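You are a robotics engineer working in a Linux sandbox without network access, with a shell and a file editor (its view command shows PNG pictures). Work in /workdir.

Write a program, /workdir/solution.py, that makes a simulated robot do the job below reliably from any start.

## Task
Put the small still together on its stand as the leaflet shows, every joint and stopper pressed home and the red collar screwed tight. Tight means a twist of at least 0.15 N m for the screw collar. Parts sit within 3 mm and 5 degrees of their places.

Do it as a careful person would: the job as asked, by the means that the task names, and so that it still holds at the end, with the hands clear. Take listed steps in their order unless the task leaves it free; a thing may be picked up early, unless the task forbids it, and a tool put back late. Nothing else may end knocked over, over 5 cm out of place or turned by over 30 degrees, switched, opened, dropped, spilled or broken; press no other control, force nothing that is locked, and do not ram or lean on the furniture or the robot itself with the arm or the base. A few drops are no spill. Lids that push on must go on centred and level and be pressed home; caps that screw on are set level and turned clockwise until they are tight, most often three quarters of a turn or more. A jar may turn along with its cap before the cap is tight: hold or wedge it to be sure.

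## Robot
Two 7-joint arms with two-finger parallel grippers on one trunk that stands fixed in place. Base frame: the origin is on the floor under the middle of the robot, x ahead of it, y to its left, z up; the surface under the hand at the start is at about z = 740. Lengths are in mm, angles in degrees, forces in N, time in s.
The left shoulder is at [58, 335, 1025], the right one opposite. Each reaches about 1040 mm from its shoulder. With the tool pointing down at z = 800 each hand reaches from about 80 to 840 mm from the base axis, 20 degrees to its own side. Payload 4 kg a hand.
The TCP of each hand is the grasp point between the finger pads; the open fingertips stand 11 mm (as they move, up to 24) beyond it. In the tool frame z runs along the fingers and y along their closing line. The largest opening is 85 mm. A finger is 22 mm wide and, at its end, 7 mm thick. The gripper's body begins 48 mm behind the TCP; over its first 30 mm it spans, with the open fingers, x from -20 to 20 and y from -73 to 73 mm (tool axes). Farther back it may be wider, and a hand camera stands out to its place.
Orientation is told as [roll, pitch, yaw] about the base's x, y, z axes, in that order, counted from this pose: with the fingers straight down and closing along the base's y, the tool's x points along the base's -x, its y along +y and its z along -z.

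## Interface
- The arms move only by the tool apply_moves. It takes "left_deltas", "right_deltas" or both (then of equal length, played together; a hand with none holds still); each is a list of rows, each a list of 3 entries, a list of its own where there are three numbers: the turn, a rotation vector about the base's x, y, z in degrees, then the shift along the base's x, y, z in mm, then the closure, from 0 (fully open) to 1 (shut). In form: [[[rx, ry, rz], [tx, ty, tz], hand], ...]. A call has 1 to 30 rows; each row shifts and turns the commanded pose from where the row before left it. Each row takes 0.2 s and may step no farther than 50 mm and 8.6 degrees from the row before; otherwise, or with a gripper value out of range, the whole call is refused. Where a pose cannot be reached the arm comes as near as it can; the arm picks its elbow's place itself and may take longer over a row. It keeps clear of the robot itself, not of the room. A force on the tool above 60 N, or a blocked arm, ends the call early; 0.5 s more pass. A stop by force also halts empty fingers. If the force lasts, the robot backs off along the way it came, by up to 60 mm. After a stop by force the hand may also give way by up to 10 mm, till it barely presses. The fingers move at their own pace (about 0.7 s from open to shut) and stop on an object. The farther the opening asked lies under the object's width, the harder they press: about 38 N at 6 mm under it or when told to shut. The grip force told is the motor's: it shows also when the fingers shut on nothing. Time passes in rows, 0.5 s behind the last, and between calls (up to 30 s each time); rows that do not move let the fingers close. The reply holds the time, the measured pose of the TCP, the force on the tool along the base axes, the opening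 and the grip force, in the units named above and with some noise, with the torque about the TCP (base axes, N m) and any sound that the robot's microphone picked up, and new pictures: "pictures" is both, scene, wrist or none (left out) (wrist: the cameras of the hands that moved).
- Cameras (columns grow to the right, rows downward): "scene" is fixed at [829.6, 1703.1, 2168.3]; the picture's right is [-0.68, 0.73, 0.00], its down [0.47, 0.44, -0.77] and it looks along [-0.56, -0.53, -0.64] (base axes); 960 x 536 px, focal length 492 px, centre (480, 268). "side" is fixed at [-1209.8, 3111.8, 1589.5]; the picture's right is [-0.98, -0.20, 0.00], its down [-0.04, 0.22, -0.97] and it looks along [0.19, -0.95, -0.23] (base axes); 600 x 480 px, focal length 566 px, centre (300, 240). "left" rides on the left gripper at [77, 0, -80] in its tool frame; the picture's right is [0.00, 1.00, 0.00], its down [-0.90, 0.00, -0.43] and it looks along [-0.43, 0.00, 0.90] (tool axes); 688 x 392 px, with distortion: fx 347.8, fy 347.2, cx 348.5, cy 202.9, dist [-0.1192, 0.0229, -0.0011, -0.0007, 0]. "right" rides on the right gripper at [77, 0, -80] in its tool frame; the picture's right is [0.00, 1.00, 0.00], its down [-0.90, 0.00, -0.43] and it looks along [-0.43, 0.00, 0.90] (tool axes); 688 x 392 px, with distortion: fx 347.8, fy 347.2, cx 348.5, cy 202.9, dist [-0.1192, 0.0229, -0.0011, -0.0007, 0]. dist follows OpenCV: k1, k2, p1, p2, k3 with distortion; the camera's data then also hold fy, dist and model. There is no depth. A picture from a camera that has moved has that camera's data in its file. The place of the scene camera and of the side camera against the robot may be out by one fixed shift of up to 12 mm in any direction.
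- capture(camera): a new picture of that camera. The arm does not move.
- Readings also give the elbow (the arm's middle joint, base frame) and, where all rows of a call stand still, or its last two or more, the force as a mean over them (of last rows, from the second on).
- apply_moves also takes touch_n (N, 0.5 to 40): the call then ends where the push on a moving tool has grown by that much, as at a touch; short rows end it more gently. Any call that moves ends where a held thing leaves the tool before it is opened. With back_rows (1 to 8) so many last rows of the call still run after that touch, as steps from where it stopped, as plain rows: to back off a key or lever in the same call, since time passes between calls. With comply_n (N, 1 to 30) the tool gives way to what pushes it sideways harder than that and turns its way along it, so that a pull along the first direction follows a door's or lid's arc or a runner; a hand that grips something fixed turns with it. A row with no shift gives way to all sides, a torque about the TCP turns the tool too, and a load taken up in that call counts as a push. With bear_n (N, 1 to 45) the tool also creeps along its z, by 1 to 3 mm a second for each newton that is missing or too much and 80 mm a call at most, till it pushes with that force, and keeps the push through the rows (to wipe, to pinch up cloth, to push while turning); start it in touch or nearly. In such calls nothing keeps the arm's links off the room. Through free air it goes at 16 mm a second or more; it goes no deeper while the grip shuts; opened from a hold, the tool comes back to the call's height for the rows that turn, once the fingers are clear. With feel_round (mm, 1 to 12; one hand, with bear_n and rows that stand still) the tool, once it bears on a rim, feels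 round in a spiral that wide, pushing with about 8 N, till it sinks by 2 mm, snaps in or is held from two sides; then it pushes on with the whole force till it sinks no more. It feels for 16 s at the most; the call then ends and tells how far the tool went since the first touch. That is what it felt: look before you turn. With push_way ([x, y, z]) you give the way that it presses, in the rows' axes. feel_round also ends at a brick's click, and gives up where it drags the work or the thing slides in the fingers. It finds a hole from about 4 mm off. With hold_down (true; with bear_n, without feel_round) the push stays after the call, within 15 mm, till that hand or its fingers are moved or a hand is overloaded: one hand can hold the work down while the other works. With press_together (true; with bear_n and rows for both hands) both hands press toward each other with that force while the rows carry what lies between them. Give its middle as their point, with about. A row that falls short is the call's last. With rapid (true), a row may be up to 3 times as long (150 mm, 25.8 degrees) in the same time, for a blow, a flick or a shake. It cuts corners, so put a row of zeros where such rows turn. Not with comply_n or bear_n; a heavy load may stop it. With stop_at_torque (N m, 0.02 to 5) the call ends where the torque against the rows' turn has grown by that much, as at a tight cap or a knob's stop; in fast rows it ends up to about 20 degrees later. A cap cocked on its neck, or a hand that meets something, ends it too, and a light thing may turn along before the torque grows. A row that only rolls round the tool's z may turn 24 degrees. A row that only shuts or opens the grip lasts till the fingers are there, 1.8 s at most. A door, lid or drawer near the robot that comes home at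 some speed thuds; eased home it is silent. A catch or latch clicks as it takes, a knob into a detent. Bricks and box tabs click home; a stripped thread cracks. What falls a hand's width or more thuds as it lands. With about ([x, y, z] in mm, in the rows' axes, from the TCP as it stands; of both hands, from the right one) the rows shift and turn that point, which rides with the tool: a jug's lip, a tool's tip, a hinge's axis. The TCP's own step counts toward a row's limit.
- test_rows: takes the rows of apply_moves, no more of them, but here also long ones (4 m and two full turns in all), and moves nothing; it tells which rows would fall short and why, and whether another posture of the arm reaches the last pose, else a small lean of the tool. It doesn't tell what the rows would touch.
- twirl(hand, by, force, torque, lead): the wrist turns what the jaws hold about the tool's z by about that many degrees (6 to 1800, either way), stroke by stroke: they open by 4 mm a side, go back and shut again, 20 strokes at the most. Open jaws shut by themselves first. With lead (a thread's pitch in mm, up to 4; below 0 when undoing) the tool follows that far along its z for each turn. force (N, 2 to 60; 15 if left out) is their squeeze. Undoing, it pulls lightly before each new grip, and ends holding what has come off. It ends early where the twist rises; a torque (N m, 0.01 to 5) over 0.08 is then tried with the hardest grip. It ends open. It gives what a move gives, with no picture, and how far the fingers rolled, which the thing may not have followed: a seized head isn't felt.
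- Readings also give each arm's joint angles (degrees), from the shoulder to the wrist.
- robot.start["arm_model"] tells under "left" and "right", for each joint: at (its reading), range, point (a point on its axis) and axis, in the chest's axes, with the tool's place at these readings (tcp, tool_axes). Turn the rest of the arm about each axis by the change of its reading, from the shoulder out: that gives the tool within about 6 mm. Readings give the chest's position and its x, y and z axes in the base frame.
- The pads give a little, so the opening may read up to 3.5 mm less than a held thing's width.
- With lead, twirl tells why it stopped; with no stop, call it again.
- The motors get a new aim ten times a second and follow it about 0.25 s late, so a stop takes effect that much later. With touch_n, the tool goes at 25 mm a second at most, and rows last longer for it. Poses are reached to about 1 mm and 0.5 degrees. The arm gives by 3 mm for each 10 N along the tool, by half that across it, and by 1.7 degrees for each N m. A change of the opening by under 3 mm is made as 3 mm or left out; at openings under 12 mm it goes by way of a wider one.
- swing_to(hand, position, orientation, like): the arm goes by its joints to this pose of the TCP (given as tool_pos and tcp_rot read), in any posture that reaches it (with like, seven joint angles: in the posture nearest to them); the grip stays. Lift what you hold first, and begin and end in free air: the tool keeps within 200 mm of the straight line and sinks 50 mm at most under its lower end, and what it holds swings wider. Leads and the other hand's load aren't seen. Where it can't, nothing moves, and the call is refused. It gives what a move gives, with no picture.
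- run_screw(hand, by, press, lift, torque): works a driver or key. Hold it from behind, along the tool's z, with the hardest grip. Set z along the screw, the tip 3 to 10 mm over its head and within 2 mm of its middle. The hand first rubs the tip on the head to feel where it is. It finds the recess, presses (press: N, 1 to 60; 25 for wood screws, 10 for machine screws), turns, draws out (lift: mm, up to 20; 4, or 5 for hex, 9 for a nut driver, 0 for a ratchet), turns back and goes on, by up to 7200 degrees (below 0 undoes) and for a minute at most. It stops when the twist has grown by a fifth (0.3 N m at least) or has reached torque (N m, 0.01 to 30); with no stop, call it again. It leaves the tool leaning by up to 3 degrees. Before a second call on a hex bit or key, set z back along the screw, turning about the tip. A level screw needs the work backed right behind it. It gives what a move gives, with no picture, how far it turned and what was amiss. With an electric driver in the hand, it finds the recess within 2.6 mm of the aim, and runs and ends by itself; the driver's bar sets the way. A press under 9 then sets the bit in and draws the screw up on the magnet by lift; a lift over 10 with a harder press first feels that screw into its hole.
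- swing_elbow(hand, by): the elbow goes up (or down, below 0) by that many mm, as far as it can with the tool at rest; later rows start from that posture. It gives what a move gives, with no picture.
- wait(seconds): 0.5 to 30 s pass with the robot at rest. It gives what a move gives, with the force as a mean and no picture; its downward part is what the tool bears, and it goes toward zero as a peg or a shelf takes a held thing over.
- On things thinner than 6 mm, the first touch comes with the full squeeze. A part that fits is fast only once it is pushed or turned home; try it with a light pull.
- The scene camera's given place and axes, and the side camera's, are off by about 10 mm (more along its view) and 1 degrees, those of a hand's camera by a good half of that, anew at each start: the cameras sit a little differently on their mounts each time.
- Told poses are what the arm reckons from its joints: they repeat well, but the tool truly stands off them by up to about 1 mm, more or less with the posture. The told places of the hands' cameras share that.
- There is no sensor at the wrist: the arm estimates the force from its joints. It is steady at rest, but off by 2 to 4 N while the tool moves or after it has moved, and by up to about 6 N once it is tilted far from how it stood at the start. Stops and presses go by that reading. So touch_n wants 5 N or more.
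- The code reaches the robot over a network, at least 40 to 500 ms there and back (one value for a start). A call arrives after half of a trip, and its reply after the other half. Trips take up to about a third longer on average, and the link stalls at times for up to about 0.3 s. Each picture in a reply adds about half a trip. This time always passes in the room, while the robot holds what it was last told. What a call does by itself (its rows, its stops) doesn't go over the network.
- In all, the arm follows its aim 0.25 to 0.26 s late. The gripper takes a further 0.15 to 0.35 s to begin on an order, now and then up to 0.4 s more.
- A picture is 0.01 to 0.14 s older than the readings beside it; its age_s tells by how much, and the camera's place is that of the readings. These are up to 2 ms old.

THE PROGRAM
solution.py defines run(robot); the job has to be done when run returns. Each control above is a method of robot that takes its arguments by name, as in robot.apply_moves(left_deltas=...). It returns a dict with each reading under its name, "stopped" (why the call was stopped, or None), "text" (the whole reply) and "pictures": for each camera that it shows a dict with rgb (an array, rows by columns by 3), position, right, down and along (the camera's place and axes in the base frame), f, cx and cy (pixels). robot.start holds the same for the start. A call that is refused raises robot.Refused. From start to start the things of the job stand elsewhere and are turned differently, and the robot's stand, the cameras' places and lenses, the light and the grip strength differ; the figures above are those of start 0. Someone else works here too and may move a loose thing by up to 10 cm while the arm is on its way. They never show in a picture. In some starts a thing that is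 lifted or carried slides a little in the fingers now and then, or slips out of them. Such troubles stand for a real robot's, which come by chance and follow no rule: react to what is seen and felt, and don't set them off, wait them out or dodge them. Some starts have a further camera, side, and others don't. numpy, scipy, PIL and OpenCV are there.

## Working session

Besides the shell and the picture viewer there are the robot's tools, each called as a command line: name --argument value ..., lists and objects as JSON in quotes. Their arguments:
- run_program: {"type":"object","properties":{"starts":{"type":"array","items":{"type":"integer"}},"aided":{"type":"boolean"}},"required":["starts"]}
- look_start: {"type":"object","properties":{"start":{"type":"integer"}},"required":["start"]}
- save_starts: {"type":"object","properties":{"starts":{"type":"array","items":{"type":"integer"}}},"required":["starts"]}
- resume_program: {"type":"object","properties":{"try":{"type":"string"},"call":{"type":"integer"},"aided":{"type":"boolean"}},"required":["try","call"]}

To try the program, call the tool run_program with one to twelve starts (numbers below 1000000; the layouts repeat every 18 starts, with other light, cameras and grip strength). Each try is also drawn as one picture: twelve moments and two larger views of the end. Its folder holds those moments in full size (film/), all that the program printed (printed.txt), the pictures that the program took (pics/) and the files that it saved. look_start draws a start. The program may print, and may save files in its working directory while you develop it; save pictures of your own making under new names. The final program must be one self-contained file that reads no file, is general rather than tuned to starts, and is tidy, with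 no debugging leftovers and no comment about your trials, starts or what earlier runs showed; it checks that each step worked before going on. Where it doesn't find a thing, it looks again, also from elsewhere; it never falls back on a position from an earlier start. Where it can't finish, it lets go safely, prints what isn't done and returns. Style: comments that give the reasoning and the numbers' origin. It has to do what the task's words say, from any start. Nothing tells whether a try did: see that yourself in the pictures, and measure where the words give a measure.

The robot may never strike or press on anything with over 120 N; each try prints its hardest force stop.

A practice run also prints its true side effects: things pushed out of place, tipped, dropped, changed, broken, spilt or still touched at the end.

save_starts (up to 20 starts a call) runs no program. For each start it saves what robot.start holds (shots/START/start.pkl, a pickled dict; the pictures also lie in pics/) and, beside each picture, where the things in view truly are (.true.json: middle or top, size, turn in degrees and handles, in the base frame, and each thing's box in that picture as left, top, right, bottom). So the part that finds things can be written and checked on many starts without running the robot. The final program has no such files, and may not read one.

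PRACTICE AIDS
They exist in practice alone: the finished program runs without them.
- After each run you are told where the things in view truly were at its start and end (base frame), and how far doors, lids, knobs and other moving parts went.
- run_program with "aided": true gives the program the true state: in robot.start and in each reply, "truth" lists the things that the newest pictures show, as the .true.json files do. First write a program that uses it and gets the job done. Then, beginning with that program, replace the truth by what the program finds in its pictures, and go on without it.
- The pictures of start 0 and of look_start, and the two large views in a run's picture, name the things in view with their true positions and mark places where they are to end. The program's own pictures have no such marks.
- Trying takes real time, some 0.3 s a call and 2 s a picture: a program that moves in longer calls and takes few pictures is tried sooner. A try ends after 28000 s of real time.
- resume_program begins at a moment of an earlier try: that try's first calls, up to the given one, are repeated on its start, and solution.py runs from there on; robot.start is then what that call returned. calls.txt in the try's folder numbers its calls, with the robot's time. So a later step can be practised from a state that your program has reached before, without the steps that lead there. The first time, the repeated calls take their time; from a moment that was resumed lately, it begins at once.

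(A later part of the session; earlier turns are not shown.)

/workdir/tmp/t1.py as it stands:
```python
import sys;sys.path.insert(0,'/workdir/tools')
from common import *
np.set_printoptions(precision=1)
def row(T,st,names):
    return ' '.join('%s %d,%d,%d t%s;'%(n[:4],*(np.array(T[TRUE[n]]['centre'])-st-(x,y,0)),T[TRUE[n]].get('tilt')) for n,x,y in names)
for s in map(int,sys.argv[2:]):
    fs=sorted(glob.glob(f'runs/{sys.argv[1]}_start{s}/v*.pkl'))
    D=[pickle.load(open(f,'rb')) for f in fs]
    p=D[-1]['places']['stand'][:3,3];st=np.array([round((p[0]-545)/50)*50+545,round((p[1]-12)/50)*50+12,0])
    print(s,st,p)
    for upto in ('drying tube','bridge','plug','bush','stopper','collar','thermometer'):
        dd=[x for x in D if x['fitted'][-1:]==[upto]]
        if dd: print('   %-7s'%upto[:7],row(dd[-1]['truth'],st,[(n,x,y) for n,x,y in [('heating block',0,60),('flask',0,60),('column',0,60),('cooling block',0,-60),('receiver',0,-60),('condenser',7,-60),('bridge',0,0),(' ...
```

```bash
cd /workdir && for s in 54 58 60 61 62 63 65 69; do echo == $s; grep -A200 "thermometer .* True" runs/017_start$s/say.txt | grep "still\|true up\|holder\|!!" | cut -c1-260; done
```

```text
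== 54
960  still 0.73 [1.9 -2.3 2.6] err[0.2 0.8 0.7] t3 0.51 [0.3 -2.7 -0.4] err[-0.4 0.3 0.5] t1 0.76 [0.2 -3 1.3] err[-0.5 1.1 0.6] t1
960  true up -2.83 2.05
960  holder bridge right 0.23 11.31 [57.9 0 51.3] 12.00 [-1 0 0]
983  still 0.71 [1.3 -2.2 2.5] err[-0.3 0.8 0.6] t3 0.35 [-0.4 -1.9 -0.4] err[-1.1 1.2 0.5] t1 0.78 [-0.5 -2.4 1.1] err[-0.1 0.7 0.4] t1
983  true up -2.12 2.23
983  holder bridge right 0.23 11.31 [57.9 0 51.3] 12.00 [-1 0 0]
1006  still 0.71 [1.6 -2.2 2.5] err[0 0.8 0.6] t2 0.45 [0.1 -2 -0.5] err[-0.6 1.1 0.4] t1 0.80 [-0.2 -2.3 1.4] err[0.1 0.7 0.7] t1
1006  true up -2.14 1.98
1006  holder bridge right 0.23 11.31 [57.9 0 51.3] 12.00 [-1 0 0]
1027  still 0.69 [1.6 -2.2 2.6] err[-0.1 0.8 0.7] t3 0.36 [-0.3 -1.7 -0.3] err[-0.9 1.4 0.6] t1 0.79 [-0.3 -2.4 1.2] err[0 0.6 0.5] t1
1027  true up -2.07 2.30
1027  holder bridge right 0.23 11.31 [57.9 0 51.3] 12.00 [-1 0 0]
1050  still 0.70 [1.7 -2.4 2.3] err[0 0.7 0.4] t3 0.47 [-0.4 -1.9 -0.5] err[-1.1 1.2 0.4] t1 0.76 [-0.4 -2.2 1.3] err[-0.1 0.8 0.6] t1
1050  true up -2.04 2.64
1050  holder bridge right 0.24 11.31 [57.9 0 51.3] 12.00 [-1 0 0]
== 58
1027  still 0.59 [0.6 -1.2 1.7] err[-0.1 -0.1 -0.2] t0 0.58 [0.8 -2.2 -1 ] err[0.1 -0.1 -0.1] t0 0.70 [1.6 -2.9 0.4] err[-0.1 -0.8 -0.3] t0
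1027  true up -2.51 -0.29
1027  holder bridge left 0.22 3.69 [50 0 49.3] 12.00 [-1 0 0]
1052  still 0.64 [0.7 -1.5 1 ] err[0 -0.4 -0.8] t0 0.33 [0.3 -2.7 0.1] err[-0.5 -0.6 1 ] t1 0.67 [0.7 -2.5 0.9] err[-0.1 -0.4 0.1] t1
1052  true up -2.61 0.58
1052  holder bridge left 0.22 3.69 [50 0 49.3] 12.00 [-1 0 0]
1075  still 0.66 [0.4 -1.7 1.3] err[-0.3 -0.7 -0.5] t0 0.31 [-0.4 -1.6 -1.1] err[-0.2 0.5 -0.2] t1 0.69 [0.9 -2.7 1 ] err[0.1 -0.6 0.3] t1
1075  true up -2.12 1.13
1075  holder bridge left 0.22 3.69 [50 0 49.3] 12.00 [-1 0 0]
1099  still 0.64 [0.7 -1.6 1.4] err[-0.1 -0.5 -0.5] t0 0.34 [0.2 -2.3 0.3] err[-0.6 -0.2 1.2] t1 0.66 [0.6 -2.5 1 ] err[-0.2 -0.4 0.3] t1
1099  true up -2.38 0.66
1099  holder bridge left 0.22 3.69 [50 0 49.3] 12.00 [-1 0 0]
1122  still 0.65 [0.5 -1.6 1 ] err[-0.3 -0.6 -0.9] t0 0.31 [-0.5 -1.3 -1.2] err[-0.3 0.7 -0.3] t1 0.73 [0.8 -2.5 0.8] err[0.1 -0.4 0.1] t1
1122  true up -1.92 1.27
1122  holder bridge left 0.22 3.69 [50 0 49.3] 12.00 [-1 0 0]
== 60
942  still 0.66 [0.6 -1.2 1.2] err[-1.1 0.1 -0.7] t1 0.72 [0.2 -2.6 -1.4] err[-1.5 -0.3 -0.5] t0 0.79 [0.2 -2.8 0.1] err[-0.5 -0.5 -0.7] t0
942  true up -2.69 0.50
942  holder bridge left 0.55 3.69 [61.1 0 51.5] 12.00 [-1 0 0]
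964  still 0.68 [1.1 -2.2 1 ] err[-0.6 0.1 -0.9] t1 0.74 [0.4 -2.9 -1.5] err[-1.3 -0.6 -0.6] t0 0.81 [-0.2 -3.1 0 ] err[-0.9 0.2 -0.7] t0
964  true up -2.97 0.92
964  holder bridge left 0.48 3.69 [61.1 0 51.5] 12.00 [-1 0 0]
983  still 0.64 [1.3 -2 1.3] err[-0.4 0.3 -0.6] t1 0.73 [0.6 -2.6 -1.1] err[-1.1 -0.3 -0.2] t0 0.80 [-0.3 -2.6 0.2] err[-1 -0.3 -0.6] t0
983  true up -2.58 0.98
983  holder bridge left 0.57 3.69 [61.1 0 51.5] 12.00 [-1 0 0]
1002  still 0.69 [1.2 -2.2 0.8] err[-0.5 0.1 -1 ] t1 0.77 [0.7 -2.9 -1.7] err[-1 0.3 -0.9] t0 0.76 [-0.3 -3.1 0 ] err[-1 0.1 -0.7] t1
1002  true up -3.05 0.65
1002  holder bridge left 0.46 3.69 [61.1 0 51.5] 12.00 [-1 0 0]
1022  still 0.69 [1.3 -1.8 1.1] err[-0.4 0.5 -0.7] t1 0.75 [1 -2.4 -1.4] err[-0.7 -0.2 -0.5] t0 0.80 [-0.2 -2.7 0.1] err[-0.9 -0.4 -0.6] t0
1022  true up -2.57 0.41
1022  holder bridge left 0.58 3.69 [61.1 0 51.5] 12.00 [-1 0 0]
== 61
983  still 0.62 [0.6 -1.3 0.8] err[1.1 -0.2 -1.1] t0 0.63 [-0.7 -2.5 -1.6] err[0.8 -0.4 -0.7] t1 0.78 [-0.2 -2.1 0.4] err[0.3 -0.1 -0.3] t1
983  true up -2.30 1.71
983  holder bridge left 0.61 3.69 [50 0 49.3] 12.00 [-1 0 0]
1009  still 0.60 [0.2 -2.3 1.3] err[0.7 -1.3 -0.6] t1 0.23 [-0.9 -3.6 -0.9] err[0.6 -1.6 0 ] t1 0.72 [-0.2 -3 0.8] err[0.3 -1 0.1] t1
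1021  still 0.57 [0.5 -2.4 1 ] err[1 -1.3 -0.8] t1 0.20 [-0.8 -3.3 0.3] err[0.7 -1.3 1.2] t1 0.64 [-0.4 -2.7 0.8] err[0.1 -0.7 0.1] t1
1031  still 0.57 [0.3 -2.2 1.7] err[0.8 -1.2 -0.2] t1 0.17 [-0.7 -3 0.3] err[0.8 -1 1.2] t1 0.69 [-0.2 -3 0.4] err[0.3 -0.9 -0.3] t1
1040  still 0.58 [0.2 -2.2 1.6] err[0.7 -1.2 -0.3] t1 0.16 [-0.7 -2.8 0.1] err[0.8 -0.7 1 ] t1 0.70 [-0.2 -3.4 0.4] err[0.3 -1.3 -0.3] t1
== 62
985  still 0.73 [0.8 -1.9 1.4] err[0.6 -0.2 -0.5] t0 0.58 [0.1 -1.5 -0.3] err[1 0.2 0.6] t0 0.77 [0.4 -1.7 1.1] err[0.2 0 0.4] t0
985  true up -1.59 0.85
985  holder bridge right 0.23 11.31 [57.9 0 51.3] 12.00 [-1 0 0]
1006  still 0.60 [0.9 -2.4 1.2] err[0.7 -0.7 -0.6] t0 0.45 [0 -2.3 -0.4] err[0.8 -0.5 0.5] t1 0.79 [-0.1 -2.2 0.7] err[-0.3 -0.5 0 ] t1
1006  true up -2.21 1.15
1006  holder bridge right 0.22 11.31 [57.9 0 51.3] 12.00 [-1 0 0]
1024  still 0.68 [0.8 -1.6 1.2] err[0.6 -0.9 -0.6] t0 0.46 [-1.3 -1.8 -1.1] err[-0.5 -0.1 -0.2] t1 0.81 [-0.4 -1.9 0.8] err[-0.6 -0.2 0.1] t1
1024  true up -1.88 2.71
1024  holder bridge right 0.23 11.31 [57.9 0 51.3] 12.00 [-1 0 0]
1044  still 0.62 [0.9 -2.2 1.5] err[0.7 -1.5 -0.3] t0 0.45 [0.1 -2 0 ] err[0.9 -0.3 0.8] t1 0.84 [-0.1 -1.9 0.9] err[-0.3 -0.2 0.1] t1
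1044  true up -1.96 1.06
1044  holder bridge right 0.23 11.31 [57.9 0 51.3] 12.00 [-1 0 0]
1061  still 0.68 [0.7 -1.6 1.3] err[0.5 -0.9 -0.6] t0 0.45 [-1.3 -1.9 -1.1] err[-0.5 -0.2 -0.2] t1 0.80 [-0.6 -2.1 0.8] err[-0.8 -0.4 0.1] t1
1061  true up -1.99 2.61
1061  holder bridge right 0.22 11.31 [57.9 0 51.3] 12.00 [-1 0 0]
== 63
857  still 0.62 [-0.2 -1.7 0.9] err[-0.8 0.7 -1 ] t1 0.61 [-0.5 -2.7 -1.4] err[-1 0.6 -0.6] t1 0.79 [0.6 -3.1 0.1] err[0.1 0.2 -0.6] t1
857  true up -2.93 0.31
857  holder bridge right 0.18 11.31 [57.9 0 51.3] 12.00 [-1 0 0]
884  still 0.57 [-0.1 -1.7 1 ] err[0.3 -0.3 -0.8] t1 0.50 [0.1 -1.5 -1.3] err[-0.5 0.9 -0.4] t1 0.84 [0.9 -1.8 0.3] err[-0.6 0.6 -0.4] t1
884  true up -1.64 -0.21
884  holder bridge right 0.18 11.31 [57.9 0 51.3] 12.00 [-1 0 0]
903  still 0.59 [-0.2 -1.1 1.3] err[-0.7 0.3 -0.5] t1 0.55 [0.3 -1.6 -1.7] err[-0.3 0.8 -0.8] t1 0.85 [1.2 -1.7 0.2] err[-0.3 0.6 -0.5] t1
903  true up -1.67 -0.58
903  holder bridge right 0.18 11.31 [57.9 0 51.3] 12.00 [-1 0 0]
921  still 0.59 [-0.2 -1.1 1.3] err[-0.7 0.3 -0.6] t1 0.55 [0.3 -2 -1.8] err[-0.2 0.4 -0.9] t1 0.85 [1.1 -2.2 0.2] err[-0.5 0.2 -0.5] t1
921  true up -2.06 -0.62
921  holder bridge right 0.18 11.31 [57.9 0 51.3] 12.00 [-1 0 0]
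941  still 0.59 [0 -1.1 1.3] err[0.5 0.3 -0.5] t0 0.47 [-0.3 -0.8 -0.2] err[0.2 0.5 0.7] t0 0.83 [1 -1.1 0.3] err[-0.5 0.3 -0.4] t0
== 65
1007  still 0.57 [0.4 -2.1 2.4] err[-0.6 1 0.6] t0 0.45 [-1.1 -3 -0.5] err[-1.1 0 0.4] t0 0.79 [0.2 -3.3 1.1] err[-0.8 -0.3 0.4] t0
1007  true up -3.16 2.00
1007  holder bridge right 0.18 11.31 [57.9 0 51.3] 12.00 [-1 0 0]
1030  still 0.45 [0.6 -2 2 ] err[-0.5 0 0.1] t0 0.32 [-0.2 -2.2 -1.2] err[-0.2 0.8 -0.3] t1 0.74 [0.1 -2.7 1 ] err[-0.9 0.3 0.3] t1
1030  true up -2.44 0.97
1030  holder bridge right 0.19 11.31 [57.9 0 51.3] 12.00 [-1 0 0]
1055  still 0.47 [1 -2 1.8] err[0 0 -0.1] t0 0.30 [0.1 -2.3 -1.2] err[0.1 0.7 -0.3] t1 0.73 [0.2 -2.7 1 ] err[0.2 0.3 0.2] t1
1068  still 0.54 [0.6 -1.1 2.3] err[-0.4 0.9 0.4] t0 0.33 [-0.7 -2 -1.3] err[-0.7 1 -0.4] t1 0.77 [-0.2 -2.8 1 ] err[-0.2 0.2 0.3] t1
1068  true up -2.37 1.74
1068  holder bridge right 0.19 11.31 [57.9 0 51.3] 12.00 [-1 0 0]
1087  still 0.46 [0.2 -1.5 2.1] err[-0.8 0.5 0.2] t0 0.29 [0.1 -1.4 -0.9] err[0.1 0.6 0 ] t0 0.77 [0 -1.9 1.1] err[0 0.1 0.4] t0
== 69
937  still 0.67 [2.7 -1.7 1.7] err[0.5 1.2 -0.2] t2 0.73 [0.2 -2.6 -1.2] err[-0.1 1.4 -0.3] t1 0.79 [0.1 -2.9 0.4] err[-0.2 1 -0.3] t1
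937  true up -2.74 3.27
937  holder bridge right 0.19 11.31 [57.9 0 51.3] 12.00 [-1 0 0]
957  still 0.73 [2.7 -2.3 1.8] err[0.5 0.6 -0.1] t2 0.48 [0.1 -2.7 -0.3] err[-0.2 0.2 0.6] t1 0.76 [0.6 -2.4 0.4] err[0.4 0.6 -0.4] t1
957  true up -2.54 3.42
957  holder bridge right 0.19 11.31 [57.9 0 51.3] 12.00 [-1 0 0]
981  still 0.67 [3 -1.9 1.6] err[0.8 0.1 -0.3] t2 0.59 [0.7 -1.4 -1.2] err[0.4 1.6 -0.3] t1 0.82 [0.4 -1.9 0.3] err[0.1 1.1 -0.5] t1
981  true up -1.63 2.97
981  holder bridge right 0.19 11.31 [57.9 0 51.3] 12.00 [-1 0 0]
1001  still 0.72 [2.7 -2.2 1.8] err[0.5 0.7 0 ] t2 0.49 [0 -2.7 -0.4] err[-0.3 0.3 0.5] t1 0.76 [0.1 -2.4 0.3] err[-0.1 0.6 -0.4] t1
1001  true up -2.53 3.58
1001  holder bridge right 0.19 11.31 [57.9 0 51.3] 12.00 [-1 0 0]
1025  still 0.72 [2.8 -1.8 1.8] err[0.5 1.1 0 ] t2 0.47 [-0.5 -1.9 -0.1] err[-0.8 0.1 0.8] t0 0.76 [0 -1.6 0.2] err[-0.2 0.3 -0.5] t1
1025  true up -1.74 4.18
1025  holder bridge right 0.19 11.31 [57.9 0 51.3] 12.00 [-1 0 0]
```

```bash
cd /workdir && echo == 56; cut -c1-220 runs/017_start56/say.txt; echo == 70; cut -c1-220 runs/017_start70/say.txt | tail -40
```

```text
== 56
57 take_stock []  missing [] @97
57  cornered? cork mat 2.40 2.40
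57  cornered? flask 0.57 0.57
57  cornered? cooling block 0.18 0.18
57  cornered? column 0.19 0.19
57  cornered? adaptor 1.01 1.01
57  cornered? plug 2.93 4.40
57  cornered? stopper 1.45 1.83
57 heating block left True 0.28 [545.9 73.3 762 ] 45.00 tilts 15.00 15.00 @97
62  seen 0.72 [[-1.5 0.2 -0.8]] err[-1 1.4 -0.8] t0
64  seen 0.80 [[0.1 -0.1 -0.3]] err[-0.9 1.3 -0.3] t0
66  grip 56.30 56.60 [-0.1 -1 1.6]
81  mouth 0.52 [-0.7 -0.2 0.3]
81  held 0.01 [0 0 0 0.5 0.5 0.2] 0.25 [-8.8 -15.4 0 7.6 -4.3 1.9]
81  -> 0.25 err[2.4 -1.2 24.4] t0
83  note stopped in row 1 (left hand): the held thing left the tool; the commanded pose is now the measured one
84 !! the heating block slipped out of the fingers @176
130 inspect ['heating block'] heating block gone missing ['heating block'] @277
130 take_stock []  missing ['heating block'] @277
130 !! the heating block wasn't found @277
175 inspect ['heating block'] heating block gone missing ['heating block'] @376
175 take_stock []  missing ['heating block'] @376
175 !! the heating block wasn't found @376
208 take_stock [] heating block [302 264 796] t75 err[-253.3 180.4 8.3] t14 missing [] @438
208 heating block right True 4.03 [545.9 73.3 762 ] 120.00 tilts 15.00 60.00 @438
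215  seen 0.07 [[-0.1 -0.7 -0.1]] err[-253.4 179.7 8.2] t14
231 inspect ['heating block'] heating block gone missing ['heating block'] @507
231 !! the heating block isn't where it was @507
282 inspect ['heating block'] heating block gone missing ['heating block'] @623
282 take_stock []  missing ['heating block'] @623
282 !! the heating block wasn't found @623
== 70
121  low 0.99 [0.8 0.2 2.2]
125  after 0.71 [0.2 0.4 -0.4] 1.39 err[0.5 1 -0.4] t0
125 flask left True 0.67 [594.5 172.5 776 ] 0.00 tilts 0.00 0.00 @254
131  seen 0.69 [[0 0.1 1.6]] err[0 0.8 1.6] t0
133  seen 0.68 [[-0.2 -0.3 0.9]] err[-0.3 0.5 0.9] t0
135  grip 39.60 40.00 [-0.3 1.1 2.1]
148  mouth 0.74 [0.3 0.1 0 ]
148  held 0.74 [0.2 -0.2 0 0.3 0.2 0 ] 0.75 [0.7 -0.6 0 0.7 0.8 0 ]
148  -> 0.70 err[-0.3 0.4 0 ] t0
153  low 0.40 [0.6 -0.2 2.7]
156  after 0.60 [0 -0.7 2.3] 1.74 err[-0.6 0.6 2.3] t0
156 cooling block left True 0.24 [594.3 52.5 770 ] 0.00 tilts 15.00 15.00 @314
166  seen 0.67 [[0.7 0.4 -0.4]] err[0.4 1.1 -0.4] t0
168  seen 0.66 [[0 -0.1 -0.2]] err[0.4 1 -0.2] t0
170  grip 52.00 51.60 [1.3 -0.3 0 ]
186  mouth 0.66 [-0.2 -0.7 -0.3]
186  held 0.63 [0.2 -0.2 0 0 -0.2 0.8] 0.63 [0.3 -0.3 0 0.1 -0.1 0.8]
186  -> 0.69 err[-0.2 -0.1 0.5] t0
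193  low 1.04 [1 0.3 1.2]
196  after 0.72 [0.4 -0.2 0 ] 0.20 err[-0.4 0.3 0 ] t0
196 column left True 2.04 [594.5 172.5 837 ] 60.00 tilts 32.00 60.00 @393
203  seen 0.59 [[0 0.3 1 ]] err[-0.3 1.2 0.8] t92
205  seen 0.51 [[0.2 -0.2 1.2]] err[-0.1 1 1 ] t92
207  grip 24.40 23.00 [0.1 1.6 2.9]
228  mouth 0.67 [0.3 -0.2 0.4]
228  held 0.53 [0.1 0.1 0 -0.6 -0.4 -0.1] 0.53 [0.1 0.1 0 -0.7 -0.4 -0.1]
228  -> 0.62 err[-0.2 -0.3 0.6] t0
235  low 1.21 [0.6 1.2 0.4]
239  note heard: snap
240  press -0.1:5 -0.3:10 -0.5:15 -1.4:17 -1.1:2 [-2.2 0.3]
243 receiver left True 0.56 [594.3 52.5 784 ] 45.00 tilts 0.00 0.00 @485
244 !! no free way for the right arm @486
244 receiver left True 0.56 [594.3 52.5 784 ] 45.00 tilts 0.00 0.00 @486
245 !! no free way for the right arm @488
245 receiver left True 0.56 [594.3 52.5 784 ] 45.00 tilts 0.00 0.00 @488
246 !! no free way for the right arm @491
246 receiver left True 0.56 [594.3 52.5 784 ] 45.00 tilts 0.00 0.00 @491
247 !! no free way for the right arm @493
247 receiver left True 0.56 [594.3 52.5 784 ] 45.00 tilts 0.00 0.00 @493
248 !! no free way for the right arm @495
```

```bash
cd /workdir && timeout 500 python tmp/t1.py 017 54 58 60 61 62 63 65 69
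```

```text
54 [545  12   0] [545.3  13.  740. ]
   drying  heat 0,0,782 t0; flas 1,0,817 t0; colu 1,0,913 t0; cool 0,0,789 t0; rece 0,-1,818 t2; cond -1,-7,926 t3;
   bridge  heat 0,0,782 t0; flas 0,0,817 t0; colu 0,-1,913 t0; cool 0,0,789 t0; rece 0,-1,818 t0; cond 0,-1,926 t0; brid 0,-2,1000 t0;
   plug    heat 0,0,782 t0; flas 0,-1,817 t0; colu 0,-2,913 t0; cool 0,0,789 t0; rece 0,1,818 t0; cond 0,-1,926 t1; brid 0,-2,1000 t0; plug 1,-3,943 t6;
   bush    heat 0,0,782 t0; flas 0,-1,817 t0; colu 0,-1,913 t0; cool 0,0,789 t0; rece 0,1,818 t0; cond 0,-1,926 t1; brid 0,-1,1000 t0; plug 1,-2,943 t5;
   stopper heat 0,0,782 t0; flas 0,0,817 t1; colu 0,-1,913 t1; cool 0,0,789 t0; rece 0,0,818 t1; cond 0,-1,926 t1; brid 0,-2,1000 t1; stop 1,-2,1017 t1; plug 2,-2,943 t4;
   collar  heat 0,0,782 t0; flas 1,-1,817 t1; colu 1,-1,913 t1; cool 0,0,789 t0; rece 0,0,818 t1; cond 0,-1,926 t1; brid 1,-2,1000 t1; coll 1,-3,1041 t1; stop 1,-2,1017 t1; plug 2,-2,943 t3;
   thermom heat 0,0,782 t0; flas 0,0,817 t1; colu 0,-1,913 t1; cool 0,0,789 t0; rece 0,0,818 t1; cond 0,-1,926 t1; brid 0,-2,1000 t1; coll 0,-2,1041 t1; stop 1,-2,1017 t1; plug 2,-2,943 t3;
58 [545  62   0] [544.2  62.1 740. ]
   drying  heat 0,0,782 t0; flas 0,0,817 t0; colu 0,0,913 t0; cool 0,0,789 t0; rece 0,-1,819 t3; cond 1,-7,926 t3;
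   bridge  heat 0,0,782 t0; flas 0,0,817 t0; colu 0,-1,913 t0; cool 0,0,789 t0; rece 0,0,818 t0; cond 0,-1,926 t1; brid 0,-2,1000 t0;
   plug    heat 0,0,782 t0; flas 0,-1,817 t0; colu 0,-1,913 t0; cool 0,0,789 t0; rece 0,1,818 t0; cond 0,-1,926 t1; brid 0,-1,1000 t0; plug -1,-1,943 t0;
   bush    heat 0,0,782 t0; flas 0,-1,817 t0; colu 0,-1,913 t0; cool 0,0,789 t0; rece 0,1,818 t0; cond 0,-1,926 t1; brid 0,-1,1000 t0; plug -1,-1,943 t0;
   stopper heat 0,0,782 t0; flas 0,0,817 t1; colu 0,-1,913 t1; cool 0,0,789 t0; rece 0,0,818 t0; cond 1,-1,926 t1; brid 1,-2,1000 t1; stop 1,-2,1017 t1; plug 0,-1,943 t0;
   collar  heat 0,0,782 t0; flas 1,-1,817 t0; colu 1,-1,913 t1; cool 0,0,789 t0; rece 0,0,818 t1; cond 0,-2,926 t1; brid 0,-2,1000 t1; coll 1,-3,1041 t1; stop 0,-2,1017 t1; plug 0,-2,943 t1;
   thermom heat 0,0,782 t0; flas 0,0,817 t1; colu 0,-1,913 t1; cool 0,0,789 t0; rece 0,0,818 t0; cond 0,-1,926 t1; brid 0,-2,1000 t1; coll 0,-2,1041 t1; stop -1,-2,1017 t1; plug 0,-1,943 t0;
60 [595  62   0] [594.3  62.3 740. ]
   drying  heat 0,0,782 t0; flas 0,0,817 t0; colu 0,0,913 t0; cool 0,0,789 t0; rece 0,-1,819 t3; cond 1,-7,926 t3;
   bridge  heat 0,0,782 t0; flas 0,0,817 t0; colu 0,0,913 t0; cool 0,0,789 t0; rece 0,1,818 t0; cond 0,0,926 t0; brid 0,0,1000 t0;
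   plug    heat 0,0,782 t0; flas 0,-1,817 t0; colu 0,-1,913 t0; cool 0,0,789 t0; rece 0,1,818 t0; cond 0,-1,926 t1; brid 0,-1,1000 t0; plug 1,-1,943 t1;
   bush    heat 0,0,782 t0; flas 0,-1,817 t0; colu 0,-1,913 t0; cool 0,0,789 t0; rece 0,1,818 t0; cond 0,-1,926 t1; brid 0,-1,1000 t0; plug 1,-1,943 t1;
   stopper heat 0,0,782 t0; flas 0,0,817 t1; colu 0,-1,913 t1; cool 0,0,789 t0; rece 0,0,818 t0; cond 0,-1,926 t1; brid 0,-2,1000 t1; stop 1,-2,1017 t1; plug 1,-1,943 t1;
   collar  heat 0,0,782 t0; flas 0,-1,817 t0; colu 0,-1,913 t0; cool 0,0,789 t0; rece 0,0,818 t0; cond 0,-1,926 t1; brid 0,-2,1000 t0; coll 0,-2,1041 t0; stop 1,-2,1017 t0; plug 1,-1,943 t1;
   thermom heat 0,0,782 t0; flas 0,-1,817 t0; colu 0,-2,913 t0; cool 0,0,789 t0; rece 0,0,818 t1; cond 1,-1,926 t1; brid 1,-2,1000 t0; coll 0,-2,1041 t0; stop 1,-2,1017 t0; plug 1,-2,943 t1;
61 [595  62   0] [595.5  62.1 740. ]
   drying  heat 0,0,782 t0; flas 0,1,817 t0; colu 0,1,913 t0; cool 0,1,789 t0; rece 0,-1,819 t3; cond 0,-7,926 t3;
   bridge  heat 0,0,782 t0; flas 1,0,817 t0; colu 1,0,913 t0; cool 0,1,789 t0; rece 0,1,818 t0; cond 0,0,926 t1; brid 0,-1,1000 t0;
   plug    heat 0,0,782 t0; flas 0,0,817 t0; colu 0,-1,913 t0; cool 0,1,789 t0; rece 0,1,818 t0; cond 0,-1,926 t1; brid 0,-2,1000 t1; plug 0,-1,943 t1;
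   bush    heat 0,0,782 t0; flas 0,0,817 t0; colu 0,-1,913 t0; cool 0,1,789 t0; rece 0,1,818 t0; cond 0,-1,926 t1; brid 0,-1,1000 t0; plug 0,-1,943 t1;
   stopper heat 0,0,782 t0; flas 0,1,817 t1; colu 0,0,913 t1; cool 0,1,789 t0; rece 0,0,818 t0; cond 0,0,926 t0; brid 0,-1,1000 t1; stop 0,-2,1017 t1; plug 0,0,943 t0;
   collar  heat 0,0,782 t0; flas 0,0,817 t1; colu 0,-1,913 t1; cool 0,1,789 t0; rece 0,0,818 t0; cond 0,-1,926 t1; brid 0,-2,1000 t1; coll 0,-2,1041 t1; stop 0,-2,1017 t1; plug 1,-1,943 t1;
   thermom heat 0,0,782 t0; flas 0,0,817 t1; colu 0,-1,913 t1; cool 0,1,789 t0; rece 0,0,818 t0; cond 0,-1,926 t1; brid 0,-2,1000 t1; coll 0,-2,1041 t1; stop -1,-2,1017 t1; plug 0,-1,943 t1;
62 [545  12   0] [545.7  11.7 740. ]
   drying  heat 0,0,782 t0; flas 1,0,817 t0; colu 1,0,913 t0; cool 0,0,789 t0; rece 0,-1,819 t3; cond 2,-8,926 t4;
   bridge  heat 0,0,782 t0; flas 1,0,817 t0; colu 1,0,913 t0; cool 0,0,789 t0; rece 0,1,818 t0; cond 0,0,926 t0; brid 0,0,1000 t0;
   plug    heat 0,0,782 t0; flas 0,-1,817 t0; colu 0,-1,913 t0; cool 0,0,789 t0; rece 0,1,818 t0; cond 0,-1,926 t1; brid 1,-2,1000 t0; plug 1,-2,942 t0;
   bush    heat 0,0,782 t0; flas 1,-1,817 t0; colu 1,-1,913 t0; cool 0,0,789 t0; rece 0,1,818 t0; cond 0,-1,926 t1; brid 1,-2,1000 t0; plug 1,-1,943 t0;
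   stopper heat 0,0,782 t0; flas 0,0,817 t1; colu 0,-1,913 t1; cool 0,0,789 t0; rece 0,0,818 t1; cond 1,-1,926 t1; brid 0,-1,1000 t1; stop 1,-1,1048 t1; plug 1,-1,943 t0;
   collar  heat 0,0,782 t0; flas 1,0,817 t1; colu 0,-1,913 t1; cool 0,0,789 t0; rece 0,0,818 t1; cond 0,-1,926 t1; brid 0,-2,1000 t1; coll 0,-3,1041 t1; stop 0,-2,1017 t1; plug 1,-1,943 t0;
   thermom heat 0,0,782 t0; flas 0,0,817 t1; colu 1,-1,913 t1; cool 0,0,789 t0; rece 0,0,818 t1; cond 0,-1,926 t1; brid 0,-2,1000 t1; coll 1,-2,1041 t1; stop 0,-2,1017 t1; plug 1,-1,943 t0;
63 [595 -38   0] [594.5 -37.6 740. ]
   drying  heat 0,0,782 t0; flas 0,0,817 t0; colu 0,0,913 t0; cool 0,0,789 t0; rece 0,1,818 t0; cond 0,-1,926 t1;
   bridge  heat 0,0,782 t0; flas 0,0,817 t0; colu 0,0,913 t0; cool 0,0,789 t0; rece 0,1,818 t0; cond 0,0,926 t0; brid -1,-1,1000 t0;
   plug    heat 0,0,782 t0; flas 0,0,817 t0; colu 0,0,913 t0; cool 0,0,789 t0; rece 0,1,818 t0; cond 0,0,926 t1; brid 0,-1,1000 t0; plug -1,-1,943 t1;
   bush    heat 0,0,782 t0; flas 0,0,817 t0; colu 0,0,913 t0; cool 0,0,789 t0; rece 0,1,818 t0; cond 0,0,926 t1; brid 0,-1,1000 t0; plug -1,-1,943 t1;
   stopper heat 0,0,782 t0; flas 0,0,817 t1; colu 0,-1,913 t1; cool 0,0,789 t0; rece 0,1,818 t0; cond 0,0,926 t1; brid 0,-2,1000 t1; stop 0,-2,1017 t1; plug -1,0,943 t0;
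   collar  heat 0,0,782 t0; flas 0,-1,817 t0; colu 0,-2,913 t1; cool 0,0,789 t0; rece 0,0,818 t1; cond 0,-1,926 t1; brid 0,-3,1000 t1; coll 0,-3,1041 t1; stop 0,-3,1017 t1; plug 0,-2,943 t1;
   thermom heat 0,0,782 t0; flas 0,0,817 t0; colu 0,0,913 t0; cool 0,0,789 t0; rece 0,0,818 t0; cond 0,0,926 t1; brid 0,-1,1000 t0; coll 1,-1,1041 t0; stop -1,-1,1017 t0; plug -1,-1,943 t0;
65 [595 -38   0] [595. -37. 740.]
   drying  heat 0,1,782 t0; flas 0,1,817 t0; colu 0,1,913 t0; cool 0,1,789 t0; rece 0,-1,819 t3; cond 1,-7,926 t3;
   bridge  heat 0,1,782 t0; flas 0,1,817 t0; colu 0,0,913 t0; cool 0,1,789 t0; rece 0,1,818 t0; cond 0,0,926 t0; brid 1,-1,1000 t0;
   plug    heat 0,0,782 t0; flas 0,0,817 t0; colu 0,-1,913 t0; cool 0,1,789 t0; rece 0,1,818 t0; cond 0,-1,926 t1; brid 0,-1,1000 t0; plug 1,-1,943 t0;
   bush    heat 0,0,782 t0; flas 0,-1,817 t0; colu 0,-1,913 t0; cool 0,1,789 t0; rece 0,1,818 t0; cond 0,-1,926 t1; brid 0,-1,1000 t0; plug 1,-1,943 t0;
   stopper heat 0,1,782 t0; flas 0,1,817 t1; colu 0,0,913 t1; cool 0,1,789 t0; rece 0,0,818 t0; cond 0,0,926 t1; brid 0,-1,1000 t1; stop 0,-1,1017 t1; plug 1,-1,943 t0;
   collar  heat 0,0,782 t0; flas 0,-1,817 t1; colu 0,-1,913 t1; cool 0,0,789 t0; rece 0,0,818 t1; cond 0,-2,926 t1; brid 0,-2,1000 t1; coll 1,-3,1041 t1; stop 0,-2,1017 t1; plug 1,-2,943 t0;
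   thermom heat 0,0,782 t0; flas 0,1,817 t0; colu 0,0,913 t0; cool 0,0,789 t0; rece 0,0,818 t0; cond 0,-1,926 t0; brid 0,-1,1000 t0; coll 0,-1,1041 t0; stop 0,-1,1017 t0; plug 1,-1,943 t0;
69 [595 -38   0] [595.8 -37.  740. ]
   drying  heat 0,0,782 t0; flas 1,0,817 t0; colu 1,0,913 t0; cool 0,0,789 t0; rece 0,-1,819 t3; cond 0,-9,926 t5;
   bridge  heat 0,0,782 t0; flas 1,0,817 t0; colu 1,0,913 t0; cool 0,0,789 t0; rece 1,0,818 t0; cond 1,0,926 t1; brid 1,-1,1000 t0;
   plug    heat 0,0,782 t0; flas 1,0,817 t1; colu 1,-1,913 t1; cool 0,0,789 t0; rece 0,-1,818 t0; cond 0,-1,926 t1; brid 1,-2,1000 t1; plug 3,-2,943 t3;
   bush    heat 0,0,782 t0; flas 1,0,817 t0; colu 1,-1,913 t0; cool 0,0,789 t0; rece 0,-1,818 t0; cond 0,-1,926 t1; brid 1,-2,1000 t0; plug 3,-2,943 t3;
   stopper heat 0,0,782 t0; flas 1,0,817 t1; colu 0,-1,913 t1; cool 0,0,789 t0; rece 0,-1,818 t0; cond 0,-1,926 t0; brid 0,-2,1000 t1; stop 0,-2,1017 t1; plug 3,-2,943 t3;
   collar  heat 0,0,782 t0; flas 1,-1,817 t1; colu 1,-2,913 t1; cool 0,0,789 t0; rece 1,-1,818 t0; cond 1,-1,926 t1; brid 1,-3,1000 t1; coll 1,-3,1041 t1; stop 1,-3,1017 t1; plug 3,-2,943 t2;
   thermom heat 0,0,782 t0; flas 1,0,817 t0; colu 1,0,913 t0; cool 0,0,789 t0; rece 1,-1,818 t0; cond 1,-1,926 t0; brid 1,-1,1000 t0; coll 1,-1,1041 t1; stop 1,-1,1017 t0; plug 3,-2,943 t2;
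```

View /workdir/runs/017_start60/film.png

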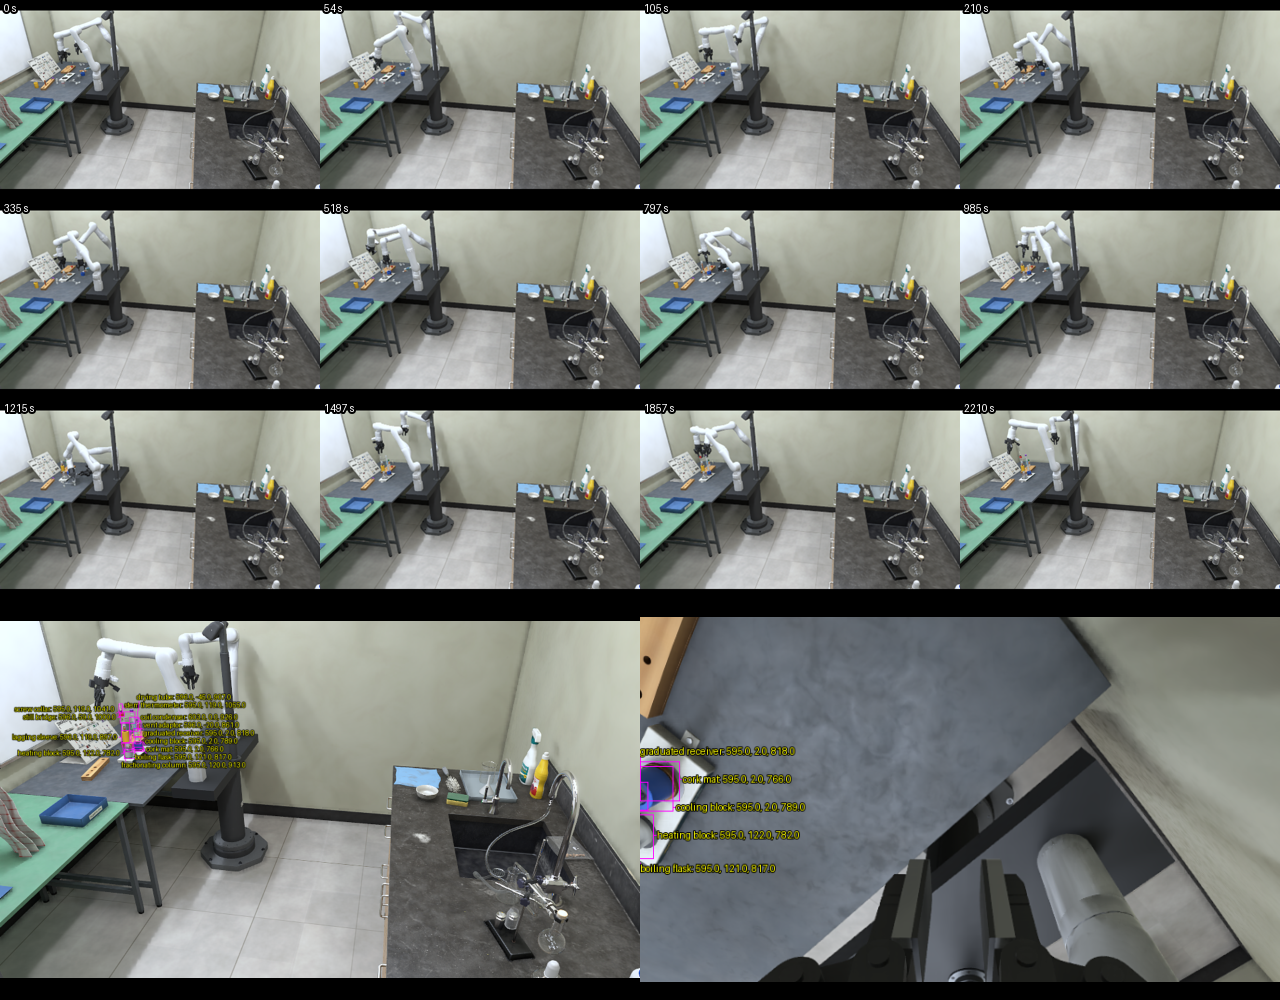

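```bash
cd /workdir && echo == 55; grep -A200 " bridge .* True" runs/017_start55/say.txt | cut -c1-230 | head -120
```

```text
== 55
699 bridge left True 0.58 [597 2.5 959.5] 90.00 tilts 6.69 3.69 @1606
706  seen 0.40 [[-0.7 0.7 -0.2]] err[1.3 -0.3 0 ] t3
708  seen 0.43 [[-0.2 0.2 0.1]] err[1.1 -0.1 0.4] t3
710  grip 13.30 12.00 [-0.3 0.8 0.2]
722  tower 0.37 -89.65 1.78 err[1.2 -0.5 -0.5] t4
722  mouth 0.48 [0.2 0.1 0 ]
722  mouth 0.60 [-0.6 -0.1 0.9]
722  held 0.25 [0.4 0 0.2 0.3 -0.5 -0.1] 0.25 [0.5 1 0 -0.5 -0.5 0 ]
722  -> 0.35 err[0.5 -1.1 1.4] t2
729  low -1.01 [0.5 -1 -0.1]
733  low 13.08 [-0.9 -1 -0.6]
734  low 1.68 [-1.4 0.3 0.3]
742  press -0.2:3 -0.2:8 -0.5:11 -1.2:15 -1.3:20 -1.4:22 -1.6:26 -0.3:2 [-1.2 -1.8]
746  after 0.46 [-1.5 -0.3 1.4] 0.69 err[1.6 2.3 -0.5] t1
746  over left 2.81 8.00 2.67
753  low 1.69 [-0.3 -0.7 1.5]
759  note heard: snap
760  press -0.2:4 -0.5:9 -0.9:13 -1.0:17 -1.1:19 -2.1:20 -1.6:4 [-1.7 0.1]
760  pressed on 0.09
761  note stopped in row 3 (left hand): the held thing left the tool; the commanded pose is now the measured one
762 plug right True 6.47 [597 -42.5 930 ] 60.00 tilts 15.00 90.00 @1727
767  seen 0.71 [[-1.6 -7 -0.2]] err[0.4 0 -0.5] t90
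769  seen 0.74 [[0.1 -0.1 0 ]] err[0.5 -0.1 -0.3] t90
771  grip 16.00 17.60 [-0.1 -1 -0.1]
784  mouth 0.44 [-1.4 1.4 -1.5]
784  held 0.54 [0 0 0 -0.1 -1.1 0.3] 0.59 [-1.9 0.8 0 -0.3 -1.6 0.3]
784  -> 0.65 err[0.8 0.5 0.1] t1
791  low 6.98 [0.1 2.1 0.8]
794  note heard: snap
795  press -0.1:4 -0.7:7 -5.2:7 -4.9:3 [-0.7 0 ]
798 bush right True 5.63 [597 122.5 1034.5] 30.00 tilts 30.00 30.00 @1803
804  seen 0.83 [[-1.2 -0.3 -0.1]] err[0.7 0.5 -0.1] t0
806  seen 0.86 [[-0.1 0 -0.1]] err[0.6 0.5 -0.1] t0
808  grip 10.80 12.60 [-0.8 -0.7 -0.6]
824  mouth 0.45 [-1.5 -2 -1.2]
824  held 0.32 [0 0 0 0.3 1.4 1 ] 0.39 [-0.1 11.6 0 -1.5 -0.2 0.8]
824  -> 0.32 err[1.4 2 0.3] t1
830  note stopped in row 2 (right hand): the held thing left the tool; the commanded pose is now the measured one
830 !! the bush slipped out of the fingers @1877
831  note heard: thud
879 inspect ['bush'] bush [711 -74 760] t131 err[-60.4 -8.4 13.9] t90 missing [] @1995
879 take_stock [] bush [711 -74 760] t131 err[-60.4 -8.4 13.9] t90 missing [] @1995
879 bush right False 10.88 [426.1 -136.5 746.2] -150.00 tilts 41.03 4.21 @1995
884  seen 0.32 [[-0.1 -0.6 0 ]] err[-60.5 -9 13.9] t90
895 inspect ['bush'] bush [687 100 746] t90 err[-83.9 165.8 0.2] t90 missing [] @2040
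895 !! the bush isn't where it was @2040
895 !! no way was found to take the bush @2040
895 !! no way was found to take the bush @2040
895 !! no way was found to take the bush @2040
```

```bash
cd /workdir && echo == 57; grep -A200 " plug .* True" runs/017_start57/say.txt | cut -c1-230 | head -120
```

```text
== 57
654 plug right True 6.18 [544.6 -191.4 930 ] 75.00 tilts 15.00 75.00 @1312
661  seen 0.68 [[0.1 -0.3 -0.5]] err[-0.4 1.7 -0.7] t90
663  seen 0.69 [[-0.1 0 -0.7]] err[-0.5 1.7 -1 ] t90
665  grip 16.40 17.60 [0 -1.7 -1.7]
680  mouth 0.58 [3.6 -3.2 -0.4]
680  held 0.48 [0 0 0 0.1 -1.9 -0.2] 0.48 [-2 0.6 0 0 -2.2 -0.1]
680  -> 0.70 err[0.2 0 0.3] t0
685  low 8.09 [0.9 -4.8 5.1]
689  note heard: snap
691  press -1.4:8 -2.8:11 -4.3:12 -7.9:12 -7.6:6 -6.9:2 [1.4 -4.4]
694 bush right True 4.07 [544.6 -26.4 1034.5] 45.00 tilts 15.00 15.00 @1388
700  seen 0.76 [[-0.1 -0.3 -0.1]] err[-1 1.7 -0.1] t0
702  seen 0.76 [[0.1 -0.1 -0.7]] err[-0.9 1.6 -0.7] t0
704  note stopped in row 1 (right hand): the held thing left the tool; the commanded pose is now the measured one
704  grip 12.00 12.60 [1.8 0.1 -0.4]
705  note stopped in row 5 (right hand): the held thing left the tool; the commanded pose is now the measured one
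705 !! the bush slipped out of the fingers @1414
751 inspect ['bush'] bush [768 -498 743] t100 err[130.5 -120.9 -29.1] t90 missing [] @1519
751 take_stock [] bush [768 -498 743] t100 err[130.5 -120.9 -29.1] t90 missing [] @1519
751 aside bush right 1.83 [467 -460 746.3] @1519
754  seen 0.00 [[0 0 0]] err[130.5 -120.9 -29.1] t90
767 inspect ['bush'] bush [632 -340 746] t89 err[-5.4 37.3 -25.7] t90 missing [] @1569
767 !! the bush isn't where it was @1569
767 aside collar right 1.61 [460 -460 740] @1569
771  seen 0.77 [[0.2 -0.1 -0.6]] err[-0.3 1.6 -1.1] t0
773  seen 0.74 [[0 0.2 -0.9]] err[-0.4 1.8 -1.4] t0
775  grip 26.00 26 [0.4 -1.1 -0.7]
789  held 0.44 [0 0 0 -0.2 1 0.9] 0.56 [1.3 0.1 0.1 1.9 -0.2 0 ]
789  -> 0.80 err[1.4 0.9 0.1] t0
793  low 0.17 [-1.4 -0.6 3.3]
795 !! no way was found to take the bush @1626
795 !! no way was found to take the bush @1626
795 !! no way was found to take the bush @1626
```

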